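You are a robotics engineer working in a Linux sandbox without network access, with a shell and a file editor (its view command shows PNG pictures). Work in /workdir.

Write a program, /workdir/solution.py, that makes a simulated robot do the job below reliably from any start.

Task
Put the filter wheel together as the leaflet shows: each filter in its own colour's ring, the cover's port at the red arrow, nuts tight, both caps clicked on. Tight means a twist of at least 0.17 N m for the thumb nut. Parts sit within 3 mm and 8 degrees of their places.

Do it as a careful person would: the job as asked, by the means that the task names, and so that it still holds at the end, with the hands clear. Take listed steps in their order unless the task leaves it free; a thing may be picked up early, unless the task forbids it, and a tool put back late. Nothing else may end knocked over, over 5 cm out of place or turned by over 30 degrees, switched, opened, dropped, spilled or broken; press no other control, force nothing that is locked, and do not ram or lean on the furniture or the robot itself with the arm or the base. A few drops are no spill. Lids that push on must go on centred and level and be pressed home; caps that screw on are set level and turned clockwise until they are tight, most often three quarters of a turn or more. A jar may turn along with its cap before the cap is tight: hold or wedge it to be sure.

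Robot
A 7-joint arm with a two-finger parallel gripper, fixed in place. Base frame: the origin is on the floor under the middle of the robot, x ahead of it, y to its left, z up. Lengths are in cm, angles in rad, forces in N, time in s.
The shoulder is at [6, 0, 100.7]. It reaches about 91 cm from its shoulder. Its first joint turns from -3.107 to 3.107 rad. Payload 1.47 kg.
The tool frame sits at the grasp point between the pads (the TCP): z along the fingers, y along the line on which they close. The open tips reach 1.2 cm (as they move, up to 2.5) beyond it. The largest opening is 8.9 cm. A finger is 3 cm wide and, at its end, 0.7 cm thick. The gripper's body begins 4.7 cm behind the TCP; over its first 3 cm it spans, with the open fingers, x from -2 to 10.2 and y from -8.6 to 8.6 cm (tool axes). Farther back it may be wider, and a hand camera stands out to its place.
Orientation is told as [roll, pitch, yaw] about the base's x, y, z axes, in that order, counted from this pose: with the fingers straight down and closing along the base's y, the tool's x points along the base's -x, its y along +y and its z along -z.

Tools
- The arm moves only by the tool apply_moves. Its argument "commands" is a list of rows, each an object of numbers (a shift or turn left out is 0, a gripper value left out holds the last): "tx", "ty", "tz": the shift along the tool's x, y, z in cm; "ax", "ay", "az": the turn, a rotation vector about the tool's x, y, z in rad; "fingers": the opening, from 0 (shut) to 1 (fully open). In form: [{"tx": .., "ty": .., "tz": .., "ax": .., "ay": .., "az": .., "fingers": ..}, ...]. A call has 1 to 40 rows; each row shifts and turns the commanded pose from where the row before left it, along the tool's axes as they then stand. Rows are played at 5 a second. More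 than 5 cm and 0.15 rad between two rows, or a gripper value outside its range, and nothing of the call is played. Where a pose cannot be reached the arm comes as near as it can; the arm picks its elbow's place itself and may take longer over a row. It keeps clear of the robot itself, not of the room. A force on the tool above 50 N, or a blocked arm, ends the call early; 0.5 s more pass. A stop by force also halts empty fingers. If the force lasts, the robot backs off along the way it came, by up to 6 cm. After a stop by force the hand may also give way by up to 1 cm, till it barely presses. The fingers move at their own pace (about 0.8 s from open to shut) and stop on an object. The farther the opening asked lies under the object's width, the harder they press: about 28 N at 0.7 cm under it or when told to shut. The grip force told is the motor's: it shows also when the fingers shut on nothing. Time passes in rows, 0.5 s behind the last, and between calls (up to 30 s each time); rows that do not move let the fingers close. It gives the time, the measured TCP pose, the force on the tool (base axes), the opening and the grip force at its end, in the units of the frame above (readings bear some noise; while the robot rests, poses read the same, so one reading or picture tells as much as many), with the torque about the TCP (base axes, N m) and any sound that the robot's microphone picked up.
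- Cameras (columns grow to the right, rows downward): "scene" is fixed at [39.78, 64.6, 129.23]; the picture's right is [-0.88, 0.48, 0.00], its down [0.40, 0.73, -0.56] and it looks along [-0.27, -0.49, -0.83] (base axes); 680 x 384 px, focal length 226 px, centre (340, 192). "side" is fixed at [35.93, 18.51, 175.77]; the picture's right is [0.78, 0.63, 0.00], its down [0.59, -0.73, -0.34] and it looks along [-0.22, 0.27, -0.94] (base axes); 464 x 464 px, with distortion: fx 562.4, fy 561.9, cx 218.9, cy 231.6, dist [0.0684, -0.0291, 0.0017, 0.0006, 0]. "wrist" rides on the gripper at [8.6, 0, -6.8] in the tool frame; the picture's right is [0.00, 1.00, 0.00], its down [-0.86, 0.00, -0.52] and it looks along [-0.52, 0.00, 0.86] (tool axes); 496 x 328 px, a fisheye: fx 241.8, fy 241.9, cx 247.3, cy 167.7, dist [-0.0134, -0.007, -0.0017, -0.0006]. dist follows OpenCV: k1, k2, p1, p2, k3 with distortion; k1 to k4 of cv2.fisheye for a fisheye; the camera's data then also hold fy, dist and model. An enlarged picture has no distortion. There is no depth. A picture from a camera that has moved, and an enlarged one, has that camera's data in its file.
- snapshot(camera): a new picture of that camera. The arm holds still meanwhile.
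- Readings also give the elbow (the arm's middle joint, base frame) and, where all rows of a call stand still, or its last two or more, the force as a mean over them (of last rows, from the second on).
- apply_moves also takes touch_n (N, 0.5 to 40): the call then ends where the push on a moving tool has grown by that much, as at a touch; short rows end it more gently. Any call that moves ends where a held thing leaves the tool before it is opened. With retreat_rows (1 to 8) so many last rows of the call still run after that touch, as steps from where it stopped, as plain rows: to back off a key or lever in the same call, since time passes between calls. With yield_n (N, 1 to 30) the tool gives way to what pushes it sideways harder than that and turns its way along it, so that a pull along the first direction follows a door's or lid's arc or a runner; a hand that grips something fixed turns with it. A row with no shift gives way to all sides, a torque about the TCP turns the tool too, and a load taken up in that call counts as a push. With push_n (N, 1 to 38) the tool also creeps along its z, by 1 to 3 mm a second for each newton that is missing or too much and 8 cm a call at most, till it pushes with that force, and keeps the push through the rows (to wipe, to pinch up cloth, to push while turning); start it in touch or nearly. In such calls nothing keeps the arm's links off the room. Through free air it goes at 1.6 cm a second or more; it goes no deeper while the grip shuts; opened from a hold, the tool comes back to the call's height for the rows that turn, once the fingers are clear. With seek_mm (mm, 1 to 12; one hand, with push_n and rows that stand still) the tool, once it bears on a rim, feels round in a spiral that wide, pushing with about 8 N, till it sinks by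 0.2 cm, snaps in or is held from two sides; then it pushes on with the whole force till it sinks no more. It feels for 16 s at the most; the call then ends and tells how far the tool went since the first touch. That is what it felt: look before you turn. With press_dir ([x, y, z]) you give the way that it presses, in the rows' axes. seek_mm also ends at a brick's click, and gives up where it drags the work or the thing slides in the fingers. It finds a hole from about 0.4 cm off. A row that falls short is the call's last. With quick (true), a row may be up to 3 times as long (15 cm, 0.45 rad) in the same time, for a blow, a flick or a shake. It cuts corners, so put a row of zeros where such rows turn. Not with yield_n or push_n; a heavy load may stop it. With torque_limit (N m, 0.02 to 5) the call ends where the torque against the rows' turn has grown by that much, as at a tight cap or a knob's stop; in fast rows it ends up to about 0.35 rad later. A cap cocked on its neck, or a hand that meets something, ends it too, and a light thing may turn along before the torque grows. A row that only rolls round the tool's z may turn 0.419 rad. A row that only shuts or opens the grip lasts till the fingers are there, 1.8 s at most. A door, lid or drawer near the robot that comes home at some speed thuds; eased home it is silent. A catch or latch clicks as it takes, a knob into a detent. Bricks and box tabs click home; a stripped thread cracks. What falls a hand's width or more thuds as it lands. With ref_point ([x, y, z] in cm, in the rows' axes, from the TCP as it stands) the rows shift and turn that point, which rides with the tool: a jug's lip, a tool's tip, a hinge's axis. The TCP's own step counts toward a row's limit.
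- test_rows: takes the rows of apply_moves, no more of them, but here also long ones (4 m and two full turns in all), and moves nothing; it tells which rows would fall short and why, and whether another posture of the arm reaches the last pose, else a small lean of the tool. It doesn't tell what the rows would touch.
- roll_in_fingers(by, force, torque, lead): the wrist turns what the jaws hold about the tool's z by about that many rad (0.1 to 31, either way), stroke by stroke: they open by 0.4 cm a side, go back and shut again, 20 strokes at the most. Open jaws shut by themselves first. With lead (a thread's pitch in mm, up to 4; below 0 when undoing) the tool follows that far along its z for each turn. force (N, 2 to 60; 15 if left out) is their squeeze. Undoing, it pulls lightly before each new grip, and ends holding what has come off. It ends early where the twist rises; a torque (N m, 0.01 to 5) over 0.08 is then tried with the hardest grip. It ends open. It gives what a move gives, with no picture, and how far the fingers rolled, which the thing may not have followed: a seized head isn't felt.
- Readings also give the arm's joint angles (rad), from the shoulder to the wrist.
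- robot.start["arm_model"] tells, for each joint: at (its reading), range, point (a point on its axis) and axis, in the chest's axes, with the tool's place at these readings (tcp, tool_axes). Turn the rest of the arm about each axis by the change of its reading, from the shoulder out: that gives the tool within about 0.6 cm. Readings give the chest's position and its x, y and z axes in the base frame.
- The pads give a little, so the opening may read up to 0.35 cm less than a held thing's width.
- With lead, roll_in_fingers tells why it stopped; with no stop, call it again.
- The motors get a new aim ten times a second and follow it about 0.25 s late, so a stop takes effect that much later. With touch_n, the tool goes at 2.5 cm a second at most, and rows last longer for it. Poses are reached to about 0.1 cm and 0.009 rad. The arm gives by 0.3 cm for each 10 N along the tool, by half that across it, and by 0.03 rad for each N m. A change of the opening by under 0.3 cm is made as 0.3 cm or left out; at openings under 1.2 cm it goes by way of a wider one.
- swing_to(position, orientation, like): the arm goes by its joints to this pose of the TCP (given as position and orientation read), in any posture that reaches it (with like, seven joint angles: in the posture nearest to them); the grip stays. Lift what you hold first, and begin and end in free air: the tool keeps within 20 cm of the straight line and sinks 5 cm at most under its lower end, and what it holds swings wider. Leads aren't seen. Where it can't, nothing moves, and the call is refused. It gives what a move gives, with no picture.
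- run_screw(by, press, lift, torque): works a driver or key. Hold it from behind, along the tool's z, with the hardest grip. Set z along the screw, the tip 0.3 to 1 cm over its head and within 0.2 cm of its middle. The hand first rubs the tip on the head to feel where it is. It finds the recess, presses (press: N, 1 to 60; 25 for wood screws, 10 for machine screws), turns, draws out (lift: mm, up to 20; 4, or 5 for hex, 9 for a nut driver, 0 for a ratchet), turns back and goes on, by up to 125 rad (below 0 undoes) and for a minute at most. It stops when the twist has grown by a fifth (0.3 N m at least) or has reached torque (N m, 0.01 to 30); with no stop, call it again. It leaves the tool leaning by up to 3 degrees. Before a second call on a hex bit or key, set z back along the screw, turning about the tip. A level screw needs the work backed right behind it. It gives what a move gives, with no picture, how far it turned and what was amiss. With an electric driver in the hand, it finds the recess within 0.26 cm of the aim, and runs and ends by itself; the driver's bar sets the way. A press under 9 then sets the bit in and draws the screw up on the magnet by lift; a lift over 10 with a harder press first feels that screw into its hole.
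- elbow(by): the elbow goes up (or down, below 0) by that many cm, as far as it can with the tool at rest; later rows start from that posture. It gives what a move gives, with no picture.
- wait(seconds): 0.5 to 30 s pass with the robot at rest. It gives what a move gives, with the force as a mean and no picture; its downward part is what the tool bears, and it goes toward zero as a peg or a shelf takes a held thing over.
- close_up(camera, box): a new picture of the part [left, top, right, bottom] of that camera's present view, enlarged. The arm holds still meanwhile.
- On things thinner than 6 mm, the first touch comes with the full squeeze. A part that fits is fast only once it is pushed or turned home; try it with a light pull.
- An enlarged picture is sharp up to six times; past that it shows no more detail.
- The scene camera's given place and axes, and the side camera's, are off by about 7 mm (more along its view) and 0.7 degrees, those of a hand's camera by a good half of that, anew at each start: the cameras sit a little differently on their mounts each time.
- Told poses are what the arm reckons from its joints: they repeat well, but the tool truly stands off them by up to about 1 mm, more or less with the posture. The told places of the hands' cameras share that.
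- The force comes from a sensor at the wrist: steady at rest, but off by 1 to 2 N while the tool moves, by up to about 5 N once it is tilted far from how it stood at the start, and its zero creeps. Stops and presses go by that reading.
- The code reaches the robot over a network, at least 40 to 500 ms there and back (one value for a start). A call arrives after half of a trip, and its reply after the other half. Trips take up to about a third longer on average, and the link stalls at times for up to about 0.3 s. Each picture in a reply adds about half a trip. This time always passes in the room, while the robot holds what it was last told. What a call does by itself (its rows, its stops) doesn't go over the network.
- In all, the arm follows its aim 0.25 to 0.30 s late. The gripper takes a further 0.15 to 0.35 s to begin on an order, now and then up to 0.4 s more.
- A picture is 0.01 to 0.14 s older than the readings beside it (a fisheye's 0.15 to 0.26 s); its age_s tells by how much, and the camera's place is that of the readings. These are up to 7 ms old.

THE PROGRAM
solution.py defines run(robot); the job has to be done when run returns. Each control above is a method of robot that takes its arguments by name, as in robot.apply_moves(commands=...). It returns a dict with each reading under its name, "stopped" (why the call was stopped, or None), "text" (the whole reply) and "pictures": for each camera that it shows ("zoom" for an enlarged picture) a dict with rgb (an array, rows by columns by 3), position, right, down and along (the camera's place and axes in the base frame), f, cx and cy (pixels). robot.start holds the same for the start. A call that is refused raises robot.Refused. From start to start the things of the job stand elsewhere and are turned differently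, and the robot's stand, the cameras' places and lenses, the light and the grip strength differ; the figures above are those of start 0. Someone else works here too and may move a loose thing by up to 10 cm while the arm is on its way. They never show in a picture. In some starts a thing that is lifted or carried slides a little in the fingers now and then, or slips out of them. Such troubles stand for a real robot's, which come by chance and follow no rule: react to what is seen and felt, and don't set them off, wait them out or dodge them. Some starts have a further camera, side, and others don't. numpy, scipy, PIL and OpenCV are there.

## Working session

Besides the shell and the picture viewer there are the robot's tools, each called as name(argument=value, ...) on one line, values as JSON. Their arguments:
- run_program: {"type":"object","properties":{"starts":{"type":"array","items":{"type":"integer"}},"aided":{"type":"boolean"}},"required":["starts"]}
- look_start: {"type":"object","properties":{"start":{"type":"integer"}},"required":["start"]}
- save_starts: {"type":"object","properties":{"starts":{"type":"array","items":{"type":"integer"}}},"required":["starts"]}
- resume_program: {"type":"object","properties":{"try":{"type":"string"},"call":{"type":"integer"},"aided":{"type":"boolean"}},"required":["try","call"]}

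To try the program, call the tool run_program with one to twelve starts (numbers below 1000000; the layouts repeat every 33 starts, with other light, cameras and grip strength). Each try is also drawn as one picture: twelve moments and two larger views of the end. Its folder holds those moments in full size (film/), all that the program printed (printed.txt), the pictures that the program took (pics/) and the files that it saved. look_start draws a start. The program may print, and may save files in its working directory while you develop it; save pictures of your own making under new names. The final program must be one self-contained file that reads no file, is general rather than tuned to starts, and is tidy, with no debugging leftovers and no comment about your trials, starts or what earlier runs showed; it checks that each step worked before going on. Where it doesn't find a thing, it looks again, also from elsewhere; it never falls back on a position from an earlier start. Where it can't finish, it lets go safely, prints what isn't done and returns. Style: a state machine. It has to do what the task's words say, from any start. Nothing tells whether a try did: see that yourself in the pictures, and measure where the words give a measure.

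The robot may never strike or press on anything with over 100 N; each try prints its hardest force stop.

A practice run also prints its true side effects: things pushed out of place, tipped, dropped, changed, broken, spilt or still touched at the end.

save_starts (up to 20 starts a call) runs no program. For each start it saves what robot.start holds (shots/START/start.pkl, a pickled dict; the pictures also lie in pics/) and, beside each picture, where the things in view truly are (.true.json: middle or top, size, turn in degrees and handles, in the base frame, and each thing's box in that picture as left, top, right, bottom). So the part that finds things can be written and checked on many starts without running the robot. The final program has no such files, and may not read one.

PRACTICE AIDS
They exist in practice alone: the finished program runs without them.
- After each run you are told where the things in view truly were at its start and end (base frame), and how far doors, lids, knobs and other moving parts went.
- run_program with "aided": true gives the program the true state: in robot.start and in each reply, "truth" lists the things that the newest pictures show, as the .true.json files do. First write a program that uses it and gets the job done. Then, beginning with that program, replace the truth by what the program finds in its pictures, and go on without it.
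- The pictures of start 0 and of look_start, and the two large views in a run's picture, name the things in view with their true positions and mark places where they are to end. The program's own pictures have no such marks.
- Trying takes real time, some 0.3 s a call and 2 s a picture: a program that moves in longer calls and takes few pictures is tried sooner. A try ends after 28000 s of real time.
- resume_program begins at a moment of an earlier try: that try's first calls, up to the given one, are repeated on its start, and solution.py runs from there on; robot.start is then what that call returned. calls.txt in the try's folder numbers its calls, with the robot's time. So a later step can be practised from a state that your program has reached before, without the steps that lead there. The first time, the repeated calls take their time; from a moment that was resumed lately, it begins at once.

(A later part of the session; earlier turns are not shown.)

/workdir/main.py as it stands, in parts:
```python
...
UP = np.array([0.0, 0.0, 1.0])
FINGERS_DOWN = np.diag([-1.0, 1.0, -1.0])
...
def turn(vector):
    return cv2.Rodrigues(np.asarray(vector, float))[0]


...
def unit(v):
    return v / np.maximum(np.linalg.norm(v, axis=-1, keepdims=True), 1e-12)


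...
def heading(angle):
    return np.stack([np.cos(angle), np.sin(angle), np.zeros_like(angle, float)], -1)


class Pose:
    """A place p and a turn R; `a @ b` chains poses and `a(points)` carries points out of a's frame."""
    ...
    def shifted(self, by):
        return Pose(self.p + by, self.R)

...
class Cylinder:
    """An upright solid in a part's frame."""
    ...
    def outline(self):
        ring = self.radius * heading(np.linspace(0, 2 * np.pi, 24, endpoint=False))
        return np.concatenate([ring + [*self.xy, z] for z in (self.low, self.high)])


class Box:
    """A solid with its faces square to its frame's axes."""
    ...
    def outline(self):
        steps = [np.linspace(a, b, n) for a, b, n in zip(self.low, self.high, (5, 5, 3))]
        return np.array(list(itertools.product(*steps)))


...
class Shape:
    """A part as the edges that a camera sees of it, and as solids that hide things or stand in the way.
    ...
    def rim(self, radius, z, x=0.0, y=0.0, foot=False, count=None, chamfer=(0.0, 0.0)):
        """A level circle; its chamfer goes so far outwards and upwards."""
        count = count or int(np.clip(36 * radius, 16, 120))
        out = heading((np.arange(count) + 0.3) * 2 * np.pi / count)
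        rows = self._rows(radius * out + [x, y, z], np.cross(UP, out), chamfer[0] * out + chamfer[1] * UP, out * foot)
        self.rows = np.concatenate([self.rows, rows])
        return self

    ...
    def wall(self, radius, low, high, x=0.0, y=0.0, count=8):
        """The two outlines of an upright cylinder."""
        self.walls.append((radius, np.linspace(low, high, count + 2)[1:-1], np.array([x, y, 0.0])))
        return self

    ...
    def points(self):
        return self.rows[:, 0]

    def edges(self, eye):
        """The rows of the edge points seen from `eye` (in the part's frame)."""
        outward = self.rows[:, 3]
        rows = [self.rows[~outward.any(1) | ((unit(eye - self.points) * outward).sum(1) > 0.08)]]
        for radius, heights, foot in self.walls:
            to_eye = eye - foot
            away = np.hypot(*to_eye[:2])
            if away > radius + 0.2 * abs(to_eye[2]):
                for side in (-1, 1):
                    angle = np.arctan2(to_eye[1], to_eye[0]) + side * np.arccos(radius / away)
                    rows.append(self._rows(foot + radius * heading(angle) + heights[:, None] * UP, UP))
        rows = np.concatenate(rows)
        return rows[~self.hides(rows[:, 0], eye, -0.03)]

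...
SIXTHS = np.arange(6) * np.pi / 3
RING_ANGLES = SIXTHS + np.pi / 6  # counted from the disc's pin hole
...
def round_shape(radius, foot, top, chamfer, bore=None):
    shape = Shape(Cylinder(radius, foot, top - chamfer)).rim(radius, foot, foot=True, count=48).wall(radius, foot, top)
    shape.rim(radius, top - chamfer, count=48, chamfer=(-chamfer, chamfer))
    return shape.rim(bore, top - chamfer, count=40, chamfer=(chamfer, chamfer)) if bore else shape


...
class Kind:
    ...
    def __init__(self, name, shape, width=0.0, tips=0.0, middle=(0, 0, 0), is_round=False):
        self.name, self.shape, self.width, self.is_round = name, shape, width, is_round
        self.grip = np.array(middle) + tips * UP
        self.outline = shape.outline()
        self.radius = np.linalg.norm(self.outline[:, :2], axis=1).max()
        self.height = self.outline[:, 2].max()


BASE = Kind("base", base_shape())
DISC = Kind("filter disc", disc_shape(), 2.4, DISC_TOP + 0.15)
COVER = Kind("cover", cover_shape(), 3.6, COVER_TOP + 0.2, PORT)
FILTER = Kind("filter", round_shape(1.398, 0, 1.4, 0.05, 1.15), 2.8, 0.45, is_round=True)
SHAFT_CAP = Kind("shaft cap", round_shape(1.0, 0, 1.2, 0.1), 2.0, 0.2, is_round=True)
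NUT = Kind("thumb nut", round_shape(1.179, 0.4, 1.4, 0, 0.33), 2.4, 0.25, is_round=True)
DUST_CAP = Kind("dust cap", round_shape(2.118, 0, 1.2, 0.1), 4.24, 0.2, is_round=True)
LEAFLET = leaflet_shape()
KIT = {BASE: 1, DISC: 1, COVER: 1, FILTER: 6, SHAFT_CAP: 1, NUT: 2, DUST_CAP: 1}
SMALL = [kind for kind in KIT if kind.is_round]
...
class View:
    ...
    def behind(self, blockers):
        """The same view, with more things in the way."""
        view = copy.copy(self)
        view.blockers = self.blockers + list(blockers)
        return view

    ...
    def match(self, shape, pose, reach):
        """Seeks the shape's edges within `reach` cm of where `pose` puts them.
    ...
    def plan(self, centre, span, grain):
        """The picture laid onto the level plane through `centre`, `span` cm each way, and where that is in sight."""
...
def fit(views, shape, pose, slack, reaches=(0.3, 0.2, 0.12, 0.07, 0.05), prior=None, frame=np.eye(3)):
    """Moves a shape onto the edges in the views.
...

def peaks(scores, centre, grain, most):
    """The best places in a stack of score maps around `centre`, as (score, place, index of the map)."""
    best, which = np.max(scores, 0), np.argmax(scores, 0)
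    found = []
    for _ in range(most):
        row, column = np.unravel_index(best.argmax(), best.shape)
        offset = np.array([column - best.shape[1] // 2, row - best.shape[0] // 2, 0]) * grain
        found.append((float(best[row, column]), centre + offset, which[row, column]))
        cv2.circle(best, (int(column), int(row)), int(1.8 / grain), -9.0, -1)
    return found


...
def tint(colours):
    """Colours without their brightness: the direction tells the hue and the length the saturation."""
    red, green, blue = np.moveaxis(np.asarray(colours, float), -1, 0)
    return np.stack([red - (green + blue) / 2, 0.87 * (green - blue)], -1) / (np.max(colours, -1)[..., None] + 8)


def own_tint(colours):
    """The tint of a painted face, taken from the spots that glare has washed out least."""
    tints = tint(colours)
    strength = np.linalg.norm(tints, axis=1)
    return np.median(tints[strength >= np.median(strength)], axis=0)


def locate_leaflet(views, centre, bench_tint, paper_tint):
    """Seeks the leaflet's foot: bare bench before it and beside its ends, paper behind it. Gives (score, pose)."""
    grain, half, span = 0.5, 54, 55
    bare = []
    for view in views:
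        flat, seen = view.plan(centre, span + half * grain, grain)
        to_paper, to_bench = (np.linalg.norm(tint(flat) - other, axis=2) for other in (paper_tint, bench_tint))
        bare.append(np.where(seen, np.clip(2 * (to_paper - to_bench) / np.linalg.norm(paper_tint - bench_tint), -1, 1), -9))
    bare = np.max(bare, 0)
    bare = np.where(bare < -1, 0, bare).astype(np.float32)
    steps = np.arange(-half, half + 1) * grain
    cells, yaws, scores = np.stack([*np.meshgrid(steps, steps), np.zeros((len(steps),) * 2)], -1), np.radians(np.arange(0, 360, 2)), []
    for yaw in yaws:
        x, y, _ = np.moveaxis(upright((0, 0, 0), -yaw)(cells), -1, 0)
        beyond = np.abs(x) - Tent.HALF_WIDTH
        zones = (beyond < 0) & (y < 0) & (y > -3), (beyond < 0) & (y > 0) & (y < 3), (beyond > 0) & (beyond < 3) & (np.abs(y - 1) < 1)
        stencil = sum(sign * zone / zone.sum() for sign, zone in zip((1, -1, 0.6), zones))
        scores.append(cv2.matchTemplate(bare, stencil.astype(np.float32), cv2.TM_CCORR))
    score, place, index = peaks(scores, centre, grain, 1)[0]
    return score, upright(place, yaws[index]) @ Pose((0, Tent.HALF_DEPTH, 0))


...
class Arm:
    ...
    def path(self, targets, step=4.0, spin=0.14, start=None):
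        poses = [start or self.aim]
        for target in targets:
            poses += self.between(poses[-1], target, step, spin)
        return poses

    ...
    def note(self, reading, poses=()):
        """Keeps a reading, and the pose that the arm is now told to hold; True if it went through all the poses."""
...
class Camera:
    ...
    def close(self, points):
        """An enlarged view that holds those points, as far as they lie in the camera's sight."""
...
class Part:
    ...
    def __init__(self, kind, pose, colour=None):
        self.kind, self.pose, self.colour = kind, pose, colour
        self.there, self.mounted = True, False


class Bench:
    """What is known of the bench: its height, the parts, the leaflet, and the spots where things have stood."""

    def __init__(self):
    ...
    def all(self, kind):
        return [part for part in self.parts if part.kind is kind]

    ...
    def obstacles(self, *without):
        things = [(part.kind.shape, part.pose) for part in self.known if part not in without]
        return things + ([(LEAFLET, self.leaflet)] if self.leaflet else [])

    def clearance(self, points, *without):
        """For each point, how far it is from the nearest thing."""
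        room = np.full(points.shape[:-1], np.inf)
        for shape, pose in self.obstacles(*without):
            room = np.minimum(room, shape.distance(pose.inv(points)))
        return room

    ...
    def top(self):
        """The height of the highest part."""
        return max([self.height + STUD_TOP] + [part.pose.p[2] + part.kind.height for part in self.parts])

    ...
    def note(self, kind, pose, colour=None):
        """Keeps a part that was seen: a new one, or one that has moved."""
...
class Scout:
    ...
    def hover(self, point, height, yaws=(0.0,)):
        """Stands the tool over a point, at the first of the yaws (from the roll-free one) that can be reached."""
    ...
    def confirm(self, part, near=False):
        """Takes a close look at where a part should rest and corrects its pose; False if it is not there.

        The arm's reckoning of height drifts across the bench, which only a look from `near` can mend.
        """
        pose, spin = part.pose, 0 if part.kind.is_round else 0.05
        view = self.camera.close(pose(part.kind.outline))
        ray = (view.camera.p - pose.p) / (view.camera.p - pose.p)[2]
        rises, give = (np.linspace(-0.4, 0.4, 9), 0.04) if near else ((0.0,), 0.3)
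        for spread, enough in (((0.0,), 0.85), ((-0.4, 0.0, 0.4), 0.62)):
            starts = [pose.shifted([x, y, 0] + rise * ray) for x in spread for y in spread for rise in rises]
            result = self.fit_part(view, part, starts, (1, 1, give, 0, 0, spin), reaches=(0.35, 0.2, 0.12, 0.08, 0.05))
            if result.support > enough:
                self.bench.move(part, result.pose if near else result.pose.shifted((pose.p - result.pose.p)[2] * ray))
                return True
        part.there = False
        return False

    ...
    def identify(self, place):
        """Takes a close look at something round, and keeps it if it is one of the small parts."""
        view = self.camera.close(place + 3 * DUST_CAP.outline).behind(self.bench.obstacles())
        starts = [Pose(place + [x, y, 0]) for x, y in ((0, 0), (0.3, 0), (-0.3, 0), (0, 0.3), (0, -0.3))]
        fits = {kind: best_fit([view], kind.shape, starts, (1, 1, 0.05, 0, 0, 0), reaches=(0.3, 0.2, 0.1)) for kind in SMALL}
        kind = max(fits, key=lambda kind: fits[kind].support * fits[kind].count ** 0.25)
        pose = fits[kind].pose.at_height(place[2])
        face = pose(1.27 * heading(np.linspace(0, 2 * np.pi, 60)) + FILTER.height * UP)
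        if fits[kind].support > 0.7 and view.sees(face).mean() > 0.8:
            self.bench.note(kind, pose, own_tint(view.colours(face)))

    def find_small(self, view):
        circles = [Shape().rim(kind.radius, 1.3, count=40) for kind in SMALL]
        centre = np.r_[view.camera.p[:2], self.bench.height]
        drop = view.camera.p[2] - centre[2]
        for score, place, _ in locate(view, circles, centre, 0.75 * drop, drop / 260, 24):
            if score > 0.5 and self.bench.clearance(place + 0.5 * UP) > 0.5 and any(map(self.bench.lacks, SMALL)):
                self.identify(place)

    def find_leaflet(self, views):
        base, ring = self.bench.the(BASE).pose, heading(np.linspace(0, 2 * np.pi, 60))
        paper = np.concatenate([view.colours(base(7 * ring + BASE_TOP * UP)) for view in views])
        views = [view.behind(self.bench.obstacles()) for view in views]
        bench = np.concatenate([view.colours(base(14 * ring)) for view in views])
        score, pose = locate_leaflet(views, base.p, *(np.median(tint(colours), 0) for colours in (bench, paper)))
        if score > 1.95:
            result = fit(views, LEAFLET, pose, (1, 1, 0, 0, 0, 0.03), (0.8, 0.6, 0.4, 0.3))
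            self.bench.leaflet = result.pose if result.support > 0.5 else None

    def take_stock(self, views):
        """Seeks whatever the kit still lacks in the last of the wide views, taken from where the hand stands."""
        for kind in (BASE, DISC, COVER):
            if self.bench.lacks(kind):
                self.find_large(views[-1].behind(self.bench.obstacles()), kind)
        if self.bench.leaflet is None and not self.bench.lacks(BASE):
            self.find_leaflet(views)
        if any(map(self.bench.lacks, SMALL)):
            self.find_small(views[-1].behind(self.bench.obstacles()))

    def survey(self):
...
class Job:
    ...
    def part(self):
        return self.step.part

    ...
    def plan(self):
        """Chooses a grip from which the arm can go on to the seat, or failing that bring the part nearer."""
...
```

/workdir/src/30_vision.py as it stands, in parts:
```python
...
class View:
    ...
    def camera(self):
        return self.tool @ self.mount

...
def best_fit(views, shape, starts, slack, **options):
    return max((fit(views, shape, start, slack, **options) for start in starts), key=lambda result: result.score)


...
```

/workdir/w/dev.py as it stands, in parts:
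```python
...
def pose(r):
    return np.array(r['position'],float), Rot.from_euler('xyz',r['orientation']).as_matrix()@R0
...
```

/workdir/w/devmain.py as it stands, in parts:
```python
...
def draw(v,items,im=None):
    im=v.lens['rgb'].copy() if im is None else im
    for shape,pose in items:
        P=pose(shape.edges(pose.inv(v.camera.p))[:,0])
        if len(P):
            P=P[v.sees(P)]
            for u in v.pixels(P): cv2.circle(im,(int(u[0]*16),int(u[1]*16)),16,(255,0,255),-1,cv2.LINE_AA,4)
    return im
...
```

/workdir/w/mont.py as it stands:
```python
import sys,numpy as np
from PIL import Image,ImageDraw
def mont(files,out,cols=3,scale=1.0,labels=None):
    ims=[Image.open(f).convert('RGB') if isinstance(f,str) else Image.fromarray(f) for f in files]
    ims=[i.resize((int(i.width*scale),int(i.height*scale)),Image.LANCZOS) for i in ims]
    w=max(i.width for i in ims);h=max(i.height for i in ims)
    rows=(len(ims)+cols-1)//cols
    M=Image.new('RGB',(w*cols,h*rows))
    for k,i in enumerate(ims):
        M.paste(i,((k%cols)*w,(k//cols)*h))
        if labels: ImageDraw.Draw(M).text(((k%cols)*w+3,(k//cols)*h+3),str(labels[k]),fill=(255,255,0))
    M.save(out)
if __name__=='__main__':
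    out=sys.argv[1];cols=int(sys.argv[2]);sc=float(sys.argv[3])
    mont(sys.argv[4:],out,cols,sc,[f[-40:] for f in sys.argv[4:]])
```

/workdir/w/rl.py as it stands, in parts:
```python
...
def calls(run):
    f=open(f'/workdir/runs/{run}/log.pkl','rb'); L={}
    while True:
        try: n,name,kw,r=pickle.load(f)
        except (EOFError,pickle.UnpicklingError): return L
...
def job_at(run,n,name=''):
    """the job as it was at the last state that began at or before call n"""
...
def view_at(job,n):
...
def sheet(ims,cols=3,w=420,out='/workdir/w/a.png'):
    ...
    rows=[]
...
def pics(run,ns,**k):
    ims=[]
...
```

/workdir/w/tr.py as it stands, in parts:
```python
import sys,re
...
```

```bash
cd /workdir; cat > w/z2.py <<'EOF'
exec(open('/workdir/w/rl.py').read())
V=[]
for st in (0,2,28,23,31):
    run=f'019_start{st}'; L=calls(run)
    for f in sorted(glob.glob(f'/workdir/runs/{run}/states/*_grasp.pkl')):
        n=int(os.path.basename(f)[:4]); job=job_at(run,n,'grasp')
        if job.kind is not NUT: continue
        k=next((k for k in range(n+1,n+5) if L[k][0]=='close_up'),None)
        if k is None: continue
        V.append((view_at(job,k),job.part.pose,st,k))
for r,ch,bore in ((1.179,0,.33),(1.19,0,.33),(1.2,0,.33),(1.2,.03,.33),(1.19,0,.3),(1.19,0,.36)):
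    sh=round_shape(r,0.4,1.4,ch,bore); o=[];sc=[]
    for v,p,_,_ in V:
        ray=(v.camera.p-p.p)/(v.camera.p-p.p)[2]
        res=best_fit([v],sh,[p.shifted(z*ray) for z in np.linspace(-.3,.3,13)],(1,1,.04,0,0,0),reaches=(0.35, 0.2, 0.12, 0.08, 0.05))
        o.append(res.pose.p[2]-p.p[2]); sc.append(res.score)
    print(r,ch,bore,np.array(o),np.mean(sc).round(3))
sheet([cv2.resize(draw(v,[(NUT.shape,p)]),None,fx=1,fy=1) for v,p,_,_ in V[:3]]+[v.lens['rgb'] for v,p,_,_ in V[:3]],3,420)
EOF
python3 w/z2.py
```

```text
1.179 0 0.33 [ 0.06  0.06  0.06  0.11  0.05  0.06  0.06  0.06 -0.05  0.1   0.1   0.06  0.    0.05] 0.787
1.19 0 0.33 [ 0.01  0.01  0.01  0.06  0.    0.01  0.    0.01 -0.1   0.01  0.    0.   -0.1  -0.04] 0.779
1.2 0 0.33 [-0.04 -0.04 -0.04  0.   -0.04  0.   -0.09 -0.04 -0.2  -0.04 -0.05 -0.05 -0.2  -0.05] 0.767
1.2 0.03 0.33 [ 0.05  0.05  0.01  0.1   0.01  0.06  0.01  0.05 -0.05  0.05  0.05  0.01 -0.1   0.01] 0.853
1.19 0 0.3 [ 0.01  0.01  0.01  0.06  0.05  0.01  0.01  0.01 -0.14  0.06  0.01  0.01 -0.14 -0.04] 0.544
1.19 0 0.36 [ 0.   -0.04 -0.04 -0.04 -0.04 -0.04 -0.04  0.   -0.29 -0.04 -0.09 -0.04 -0.2  -0.04] 0.638
```

View /workdir/w/a.png

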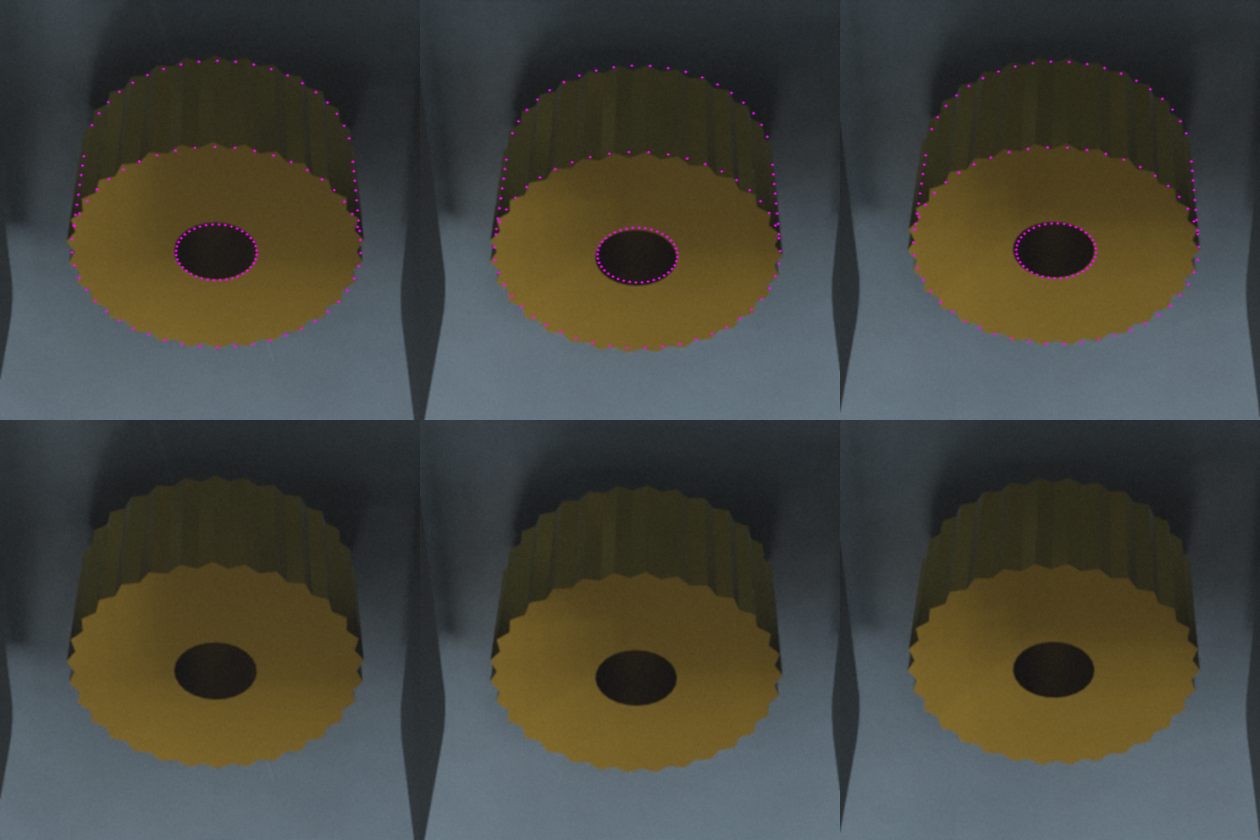

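```bash
cd /workdir; python3 w/tr.py 019_start31 535 575 -p | cut -c1-170 | head -70; python3 - <<'EOF'
exec(open('/workdir/w/rl.py').read())
L=calls('019_start31')
ns=[n for n in L if n>545 and L[n][0] in('close_up','snapshot')][:12]
print(ns); pics('019_start31',ns,cols=4,w=320)
EOF
```

```text
 #535 mv[22] t=1124.5 p=[49.99,47.62,89.29] o=[-0.696] F=[0.55,0.33,0.76] w=3.56/0.0 
 #536 close_up  
   confirm NUT s=0.95 n=122 p=[49.93 47.72 74.16] yaw=0.2 tilt=0.000
== GRASP @536 [thumb nut 2]
 #537 mv[24] {touch_n: 5.0} t=1130.2 p=[49.89,47.64,78.03] o=[-0.696] F=[0.5,0.4,0.9] w=3.56/0.1 
 #538 mv[7] {touch_n: 5.0} t=1132.3 p=[49.87,47.66,76.99] o=[-0.696] F=[0.49,0.22,0.95] w=3.56/0.0 
 #539 close_up  
   confirm NUT s=0.98 n=124 p=[49.98 47.71 74.16] yaw=0.2 tilt=0.000
 #540 mv[4] {touch_n: 5.0} t=1134.0 p=[50.01,47.69,77.0] o=[-0.696] F=[0.52,0.39,0.84] w=3.56/0.1 
 #541 mv[2] t=1135.7 p=[50.01,47.69,77.0] o=[-0.696] F=[0.46,0.38,0.83] w=2.36/23.8 
 #542 mv[4] {touch_n: 7.0} t=1137.2 p=[49.96,47.7,77.98] o=[-0.696] F=[0.5,0.6,0.4] w=2.36/23.8 
== CARRY @542 [thumb nut 2] hold=[0.02 0.  2.84] [-0.  -0.01 -0.7 ]
 #543 mv[18] t=1139.3 p=[44.9,44.5,78.81] o=[-0.413] F=[0.5,0.2,1.1] w=1.36/0.0 [stopped in row 5: the held thing left the tool; the commanded pose is now the measured on
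!! TROUBLE the part has slipped out of the fingers
== RECOVER @543 [thumb nut 2]
 #544 mv[2] t=1141.1 p=[44.89,44.52,78.82] o=[-0.413] F=[0.49,0.45,0.82] w=3.56/0.1 
 #545 mv[9] t=1143.6 p=[44.86,44.5,89.29] o=[-0.413] F=[0.33,0.33,0.95] w=3.56/0.1 
== APPROACH @545 [thumb nut 2]
== SEARCH @545 [thumb nut 2]
 #547 mv[16] t=1148.3 p=[44.86,44.5,100.21] o=[-2.023] F=[0.39,0.22,0.83] w=3.56/0.0 
 #548 snapshot {} 
 #549 close_up  
   identify NUT s=0.69 n=120 p=[46.41 44.43 74.15] yaw=-0.0 tilt=0.000
 #551 mv[16] t=1154.7 p=[44.89,44.49,100.11] o=[-0.424] F=[0.46,0.42,0.86] w=3.56/0.0 
 #552 snapshot {} 
 #553 close_up  
   identify NUT s=0.72 n=121 p=[46.31 44.38 74.15] yaw=0.0 tilt=0.000
== APPROACH @553 [thumb nut 2]
 #555 mv[7] t=1158.9 p=[46.27,44.43,89.28] o=[-0.524] F=[0.59,0.57,0.44] w=3.56/0.1 
 #556 close_up  
   confirm NUT s=0.54 n=123 p=[46.27 44.43 74.16] yaw=0.0 tilt=0.000
   confirm NUT s=0.56 n=122 p=[46.02 44.04 74.16] yaw=0.0 tilt=0.000
!! TROUBLE the part is not where it was
== RECOVER @556 [thumb nut 2]
 #557 mv[4] t=1161.1 p=[46.28,44.43,89.28] o=[-0.524] F=[0.41,0.36,0.71] w=3.56/0.0 
== APPROACH @557 [thumb nut 2]
== SEARCH @557 [thumb nut 2]
 #559 mv[15] t=1165.6 p=[46.27,44.35,100.17] o=[-2.046] F=[0.42,0.34,0.72] w=3.56/0.1 
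 #560 snapshot {} 
 #561 close_up  
   identify NUT s=0.72 n=120 p=[46.42 44.44 74.15] yaw=0.0 tilt=0.000
== APPROACH @561 [thumb nut 2]
 #563 mv[15] t=1172.0 p=[46.31,44.45,89.3] o=[-0.524] F=[0.49,0.36,0.91] w=3.56/0.1 
 #564 close_up  
   confirm NUT s=0.53 n=122 p=[46.25 44.43 74.16] yaw=0.0 tilt=0.000
   confirm NUT s=0.53 n=122 p=[46.25 44.43 74.16] yaw=-0.0 tilt=0.000
!! TROUBLE the part is not where it was
== RECOVER @564 [thumb nut 2]
 #565 mv[4] t=1174.5 p=[46.32,44.45,89.31] o=[-0.525] F=[0.44,0.37,1.08] w=3.56/0.1 
== APPROACH @565 [thumb nut 2]
== SEARCH @565 [thumb nut 2]
 #567 mv[15] t=1179.0 p=[46.36,44.41,100.21] o=[-2.049] F=[0.3,0.39,0.91] w=3.56/0.2 
 #568 snapshot {} 
 #569 close_up  
   identify NUT s=0.69 n=121 p=[46.42 44.43 74.15] yaw=0.0 tilt=0.000
 #571 mv[16] t=1185.4 p=[46.41,44.46,100.16] o=[-0.454] F=[0.43,0.21,0.85] w=3.56/0.1 
 #572 snapshot {} 
 #573 close_up  
   identify NUT s=0.74 n=121 p=[46.31 44.4 74.15] yaw=-0.0 tilt=0.000
== APPROACH @573 [thumb nut 2]
 #575 mv[7] t=1189.7 p=[46.25,44.41,89.29] o=[-0.524] F=[0.63,0.68,0.44] w=3.56/0.1 
[548, 549, 552, 553, 556, 560, 561, 564, 568, 569, 572, 573]
```

View /workdir/w/a.png

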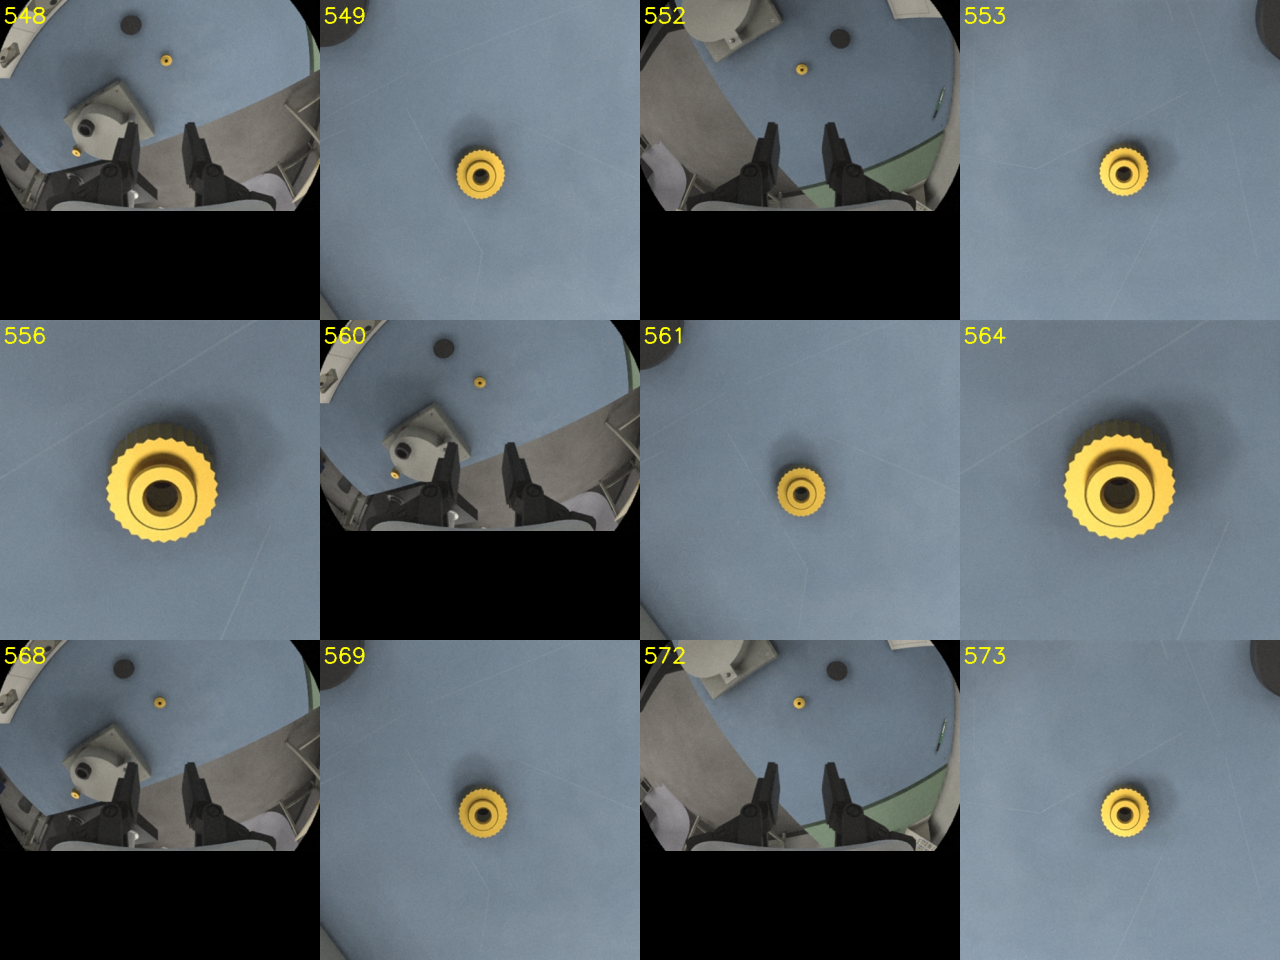

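```bash
cd /workdir; cat > w/ed.py <<'EOF'
def sub(f,a,b,n=1):
    f=[x for x in __import__('glob').glob(f'/workdir/src/{f}*')][0]
    s=open(f).read(); assert s.count(a)==n,(f,a,s.count(a)); open(f,'w').write(s.replace(a,b))
def method(f,name,new):
    """replace a def (method or function) up to the next def/comment/class at the same or lower indent"""
    import re
    f=[x for x in __import__('glob').glob(f'/workdir/src/{f}*')][0]
    L=open(f).read().split('\n'); idx=[i for i,l in enumerate(L) if re.match(rf'\s*def {name}\(',l)]; assert len(idx)==1,(name,idx)
    i=idx[0]; ind=len(L[i])-len(L[i].lstrip()); j=i+1
    while j<len(L) and (not L[j].strip() or len(L[j])-len(L[j].lstrip())>ind): j+=1
    while not L[j-1].strip(): j-=1
    L[i:j]=new.strip('\n').split('\n') if new.strip() else []
    if not new.strip(): del L[i]
    open(f,'w').write('\n'.join(L))
EOF
python3 - <<'EOF'
exec(open('/workdir/w/ed.py').read())
sub('10','''        outward = self.rows[:, 3]
        rows = [self.rows[~outward.any(1) | ((unit(eye - self.points) * outward).sum(1) > 0.08)]]''',
'''        outward, below = self.rows[:, 3], eye[2] < self.points[:, 2]
        rows = [self.rows[~outward.any(1) | below | ((unit(eye - self.points) * outward).sum(1) > 0.08)]]''')
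method('20','round_shape','''
def round_shape(radius, foot, top, chamfer, under, bore=None):
    """A short cylinder with a circle of radius `under` on its underside, and perhaps a bore through its top."""
    shape = Shape(Cylinder(radius, foot, top - chamfer)).rim(radius, foot, foot=True, count=48).wall(radius, foot, top)
    shape.rim(radius, top - chamfer, count=48, chamfer=(-chamfer, chamfer)).rim(under, foot, count=32)
    return shape.rim(bore, top - chamfer, count=40, chamfer=(chamfer, chamfer)) if bore else shape


def nut_shape():
    collar = Shape(Cylinder(0.7, 0, 0.4)).rim(0.7, 0, foot=True, count=32).rim(0.4, 0, count=24)
    return round_shape(1.19, 0.4, 1.4, 0, 0.7, 0.33) + collar
''')
sub('20','''round_shape(1.398, 0, 1.4, 0.05, 1.15)''','''round_shape(1.398, 0, 1.4, 0.05, 1.15, 1.15)''')
sub('20','''round_shape(1.0, 0, 1.2, 0.1)''','''round_shape(1.0, 0, 1.2, 0.1, 0.52)''')
sub('20','''round_shape(1.179, 0.4, 1.4, 0, 0.33)''','''nut_shape()''')
sub('20','''round_shape(2.118, 0, 1.2, 0.1)''','''round_shape(2.118, 0, 1.2, 0.1, 1.82)''')
sub('20','''        self.height = self.outline[:, 2].max()
''','''        self.height = self.outline[:, 2].max()
        self.core = np.linspace(*np.sort(shape.solids[0].outline()[:, 2])[[0, -1]], 11)[:, None] * UP
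        self.middle = self.core.mean(0)
''')
sub('30','''def peaks(scores''','''def fit_any_way_up(views, kind, middle):
    """Fits a small part round about `middle`, whether it stands, lies or leans; more edges borne out count for more."""
    tips = [np.zeros(3), np.pi * heading(0.0), *0.7 * heading(SIXTHS), *np.pi / 2 * heading(np.r_[SIXTHS, RING_ANGLES])]
    fits = [fit(views, kind.shape, Pose(middle, turn(tip)) @ Pose(-kind.middle), [0.6] * 3 + [0.2] * 3, (0.6, 0.4, 0.25, 0.15, 0.08, 0.05))
            for tip in tips]
    return max(fits, key=lambda result: result.score * result.count ** 0.5)


def peaks(scores''')
sub('30','''def locate_leaflet(''','''def locate_colour(view, colour, radius, centre, span, most):
    """Searches `span` cm around `centre` for spots of that tint and radius which stand out; gives peaks."""
    grain = 0.2
    flat, seen = view.plan(centre, span, grain)
    around = cv2.medianBlur(flat.astype(np.uint8), 2 * int(2.5 * radius / grain) + 1)
    stands_out = np.minimum(np.linalg.norm(flat - around, axis=2) / (0.4 * around.mean(2) + 5), 1)
    alike = seen * stands_out * np.exp(-np.sum((tint(flat) - colour) ** 2, 2) / 0.1)
    spot, surround = (cv2.GaussianBlur(alike, (0, 0), size * radius / grain) for size in (0.6, 1.6))
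    return peaks([spot - surround], centre, grain, most)


def locate_leaflet(''')
sub('50','''        self.there, self.mounted = True, False
''','''        self.there, self.mounted = True, False

    @property
    def tipped(self):
        return self.pose.tilt > 0.15
''')
sub('50','''0 if part.kind.is_round else 0.05
''','''0 if part.kind.is_round and not part.tipped else 0.05
''')
sub('50','''        ray = (view.camera.p - pose.p) / (view.camera.p - pose.p)[2]
''','''        ray = view.camera.p - pose(part.kind.middle)
        ray = ray / ray[2]
''')
sub('50','''        face = pose(1.27 * heading(np.linspace(0, 2 * np.pi, 60)) + FILTER.height * UP)
''','''        face = pose(0.91 * kind.radius * heading(np.linspace(0, 2 * np.pi, 60)) + kind.height * UP)
''')
sub('50','''    def find_leaflet(self''','''    def find_stray(self, view, part):
        """Seeks a small part that has left its place by its colour, however it lies and whatever it lies on."""
        bench, kind, eye = self.bench, part.kind, view.camera.p
        large = [other for other in bench.parts if not other.kind.is_round]
        centre = np.r_[eye[:2], bench.height]
        for score, place, _ in locate_colour(view, part.colour, kind.radius, centre, 0.8 * (eye - centre)[2], 6):
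            sight = np.linspace(eye, place, 300)
            hit = sight[np.argmax((bench.clearance(sight) < 0) | (sight[:, 2] < bench.height + 0.01))]
            if score > 0.08 and bench.clearance(hit, *large) > 0.2:
                pose = self.examine(kind, hit + 0.9 * (eye - hit) / (eye - hit)[2])
                if pose and bench.clearance(pose(kind.middle), *large) > 0.3:
                    colours = view.colours(pose(kind.middle + 0.9 * (kind.outline - kind.middle)))
                    bench.note(kind, pose, own_tint(colours) if len(colours) else part.colour)
            if part.there:
                return

    def examine(self, kind, middle):
        """Looks closely at what may be a small part, and then from two sides; gives its pose, if it is one."""
        def look():
            return self.camera.close(middle + Box([-1] * 3, [1] * 3).outline() * (kind.radius + 0.8))

        result, views = fit_any_way_up([look().behind(self.bench.obstacles())], kind, middle), []
        if result.support < 0.55:
            return None
        middle = result.pose(kind.middle)
        for yaw in (0.9, -0.9):
            self.hover(middle, 0.0, (yaw, 0.0))
            views.append(look().behind(self.bench.obstacles()))
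        result = fit_any_way_up(views, kind, middle)
        pose = result.pose
        if kind is FILTER and pose.tilt > np.pi / 2:  # its two ends are alike
            pose = pose @ Pose(kind.height * UP, FINGERS_DOWN)
        if result.support > 0.65:
            return pose if pose.tilt > 0.15 else Pose(pose(kind.middle) - kind.middle)

    def find_leaflet(self''')
sub('50','''        if any(map(self.bench.lacks, SMALL)):
            self.find_small(views[-1].behind(self.bench.obstacles()))
''','''        if any(len(self.bench.all(kind)) < KIT[kind] for kind in SMALL):
            self.find_small(views[-1].behind(self.bench.obstacles()))
        for part in self.bench.parts:
            if part.kind.is_round and not part.there:
                self.find_stray(views[-1], part)
''')
EOF
cat src/*.py > main.py
cat > w/s4.py <<'EOF'
exec(open('/workdir/w/rl.py').read())
import time
run='019_start31'; job=job_at(run,545,'search'); b=job.bench
col=tint(np.array([235,195,80.]))
for n in (548,552):
    v=view_at(job,n); c=np.r_[v.camera.p[:2],b.height]
    print([(round(s,2),p[:2].round(1).tolist()) for s,p,_ in locate_colour(v,col,NUT.radius,c,.8*(v.camera.p-c)[2],6)])
ims=[]
for ns in ((549,),(553,),(556,),(549,556),(553,564)):
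    vs=[view_at(job,n) for n in ns]; t=time.time()
    r=fit_any_way_up(vs,NUT,np.array([46.5,44.2,75.0])); print(ns,round(r.support,2),round(r.score,2),r.count,r.pose.p,round(r.pose.tilt,2),round(time.time()-t,1))
    ims.append(draw(vs[-1],[(NUT.shape,r.pose)]))
sheet([cv2.resize(i[i.shape[0]//4:-i.shape[0]//4,i.shape[1]//4:-i.shape[1]//4],None,fx=3,fy=3,interpolation=cv2.INTER_CUBIC) for i in ims[2:]],3,420)
EOF
python3 w/s4.py
```

```text
[(0.56, [46.4, 44.2]), (0.05, [46.2, 46.0]), (0.04, [26.4, 70.2]), (0.04, [44.6, 44.4]), (0.03, [30.8, 35.6]), (0.03, [33.4, 31.4])]
[(0.57, [46.5, 44.2]), (0.04, [33.1, 36.4]), (0.03, [34.7, 33.6]), (0.03, [41.9, 70.2]), (0.03, [43.1, 54.2]), (0.03, [48.3, 44.0])]
(549,) 0.57 0.43 123 [46.34 44.56 74.1 ] 0.11 1.1
(553,) 0.59 0.4 123 [46.15 44.58 74.45] 0.13 1.2
(556,) 0.62 0.4 150 [44.63 44.38 78.99] 1.51 1.3
(549, 556) 0.82 0.55 328 [46.39 44.36 75.61] 3.14 1.6
(553, 564) 0.71 0.56 245 [46.46 44.29 73.48] 0.02 2.2
```

View /workdir/w/a.png

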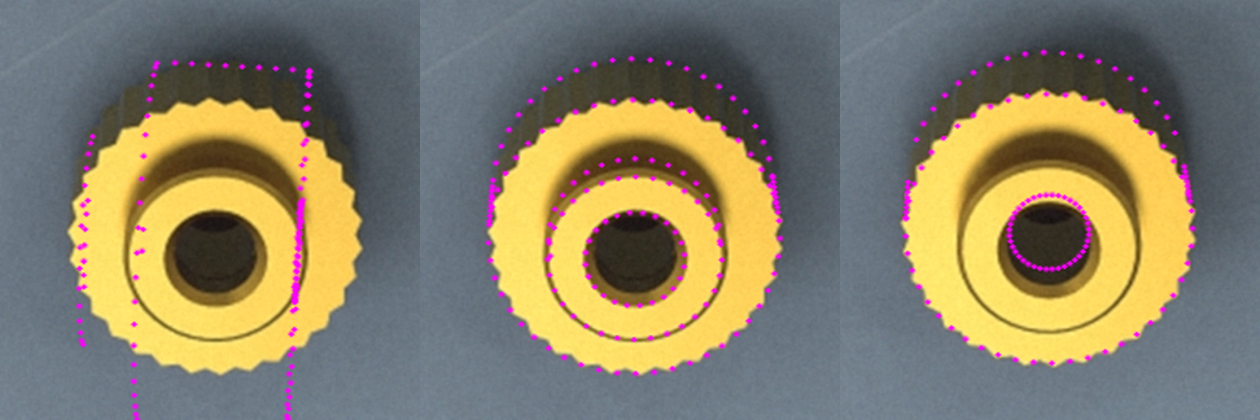

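```bash
cd /workdir; python3 - <<'EOF'
exec(open('/workdir/w/ed.py').read())
method('30','fit_any_way_up','''
def fit_any_way_up(views, kind, middle):
    """Fits a small part round about `middle`, whether it stands, lies or leans; more edges borne out count for more."""
    def merit(result):
        return result.score * result.count ** 0.5

    twelfths, rise = heading(np.r_[SIXTHS, RING_ANGLES]), 0.5 * (len(views) > 1)
    tips = [0 * UP, np.pi * twelfths[0], *np.pi / 2 * twelfths, *0.4 * twelfths[:6], *0.8 * twelfths[6:]]
    rough = [fit(views, kind.shape, Pose(middle + shift, turn(tip)) @ Pose(-kind.middle), (0.5, 0.5, rise, 0, 0, 0.2), (0.35, 0.2, 0.12))
             for tip in tips for shift in (0 * UP, *0.4 * heading(np.arange(4) * np.pi / 2))]
    return max((fit(views, kind.shape, result.pose, [0.3] * 3 + [0.1] * 3, (0.15, 0.1, 0.07, 0.05))
                for result in sorted(rough, key=merit)[-12:]), key=merit)
''')
method('20','nut_shape','''
def nut_shape():
    collar = Shape(Cylinder(0.75, 0.05, 0.4)).rim(0.75, 0.05, foot=True, count=32, chamfer=(-0.05, -0.05))
    return round_shape(1.19, 0.4, 1.4, 0, 0.75, 0.33) + collar.rim(0.42, 0, count=24)
''')
EOF
cat src/*.py > main.py; python3 w/s4.py
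```

```text
[(0.56, [46.4, 44.2]), (0.05, [46.2, 46.0]), (0.04, [26.4, 70.2]), (0.04, [44.6, 44.4]), (0.03, [30.8, 35.6]), (0.03, [33.4, 31.4])]
[(0.57, [46.5, 44.2]), (0.04, [33.1, 36.4]), (0.03, [34.7, 33.6]), (0.03, [41.9, 70.2]), (0.03, [43.1, 54.2]), (0.03, [48.3, 44.0])]
(549,) 0.86 0.6 165 [46.39 44.38 75.76] 3.13 2.9
(553,) 0.87 0.5 164 [46.32 44.37 75.88] 3.14 3.3
(556,) 0.75 0.56 163 [46.33 44.4  75.78] 3.13 3.8
(549, 556) 0.83 0.57 329 [46.39 44.37 75.62] 3.13 6.6
(553, 564) 0.72 0.56 244 [46.47 44.29 73.47] 0.02 7.4
```

View /workdir/w/a.png

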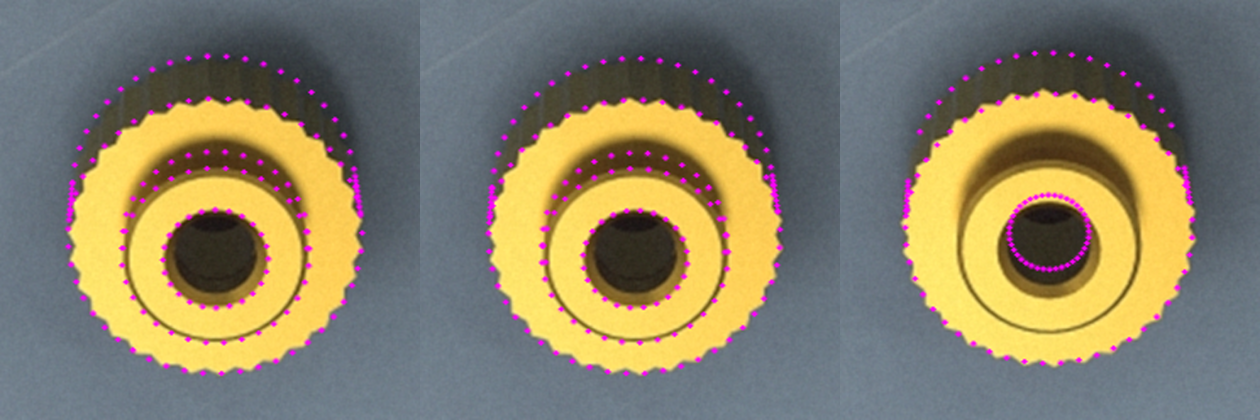

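```bash
cd /workdir; cat > w/s5.py <<'EOF'
exec(open('/workdir/w/rl.py').read())
run='019_start31'; job=job_at(run,545,'search'); b=job.bench
vs=[view_at(job,n) for n in (549,553,556,564)]
p0=Pose([46.37,44.38,75.58],FINGERS_DOWN)
body=Shape(Cylinder(1.19,.4,1.4)).rim(1.19,.4,count=48).rim(1.19,1.4,count=48).wall(1.19,.4,1.4)
ps=[fit([v],body,p0,(.3,.3,0,0,0,0),(.15,.1,.05)) for v in vs]; print([(round(r.score,2),r.pose.p.round(2).tolist()) for r in ps])
for z in (-.05,0,.05):
  for r in (.36,.38,.4,.42,.68,.7,.72,.74,.76):
    sh=Shape().rim(r,z,count=32)
    print(f'{np.mean([fit([v],sh,q.pose,[0]*6,(.05,)).score for v,q in zip(vs,ps)]):.2f}',end=' ')
  print(z)
EOF
python3 w/s5.py
```

```text
[(np.float64(0.59), [46.39, 44.34, 75.58]), (np.float64(0.55), [46.4, 44.34, 75.58]), (np.float64(0.55), [46.39, 44.36, 75.58]), (np.float64(0.55), [46.38, 44.36, 75.58])]
0.06 0.35 0.77 0.71 0.56 0.61 0.64 0.50 0.33 -0.05
0.03 0.28 0.82 0.81 0.78 0.69 0.40 0.47 0.46 0
0.10 0.36 0.69 0.66 0.80 0.70 0.29 0.35 0.57 0.05
```

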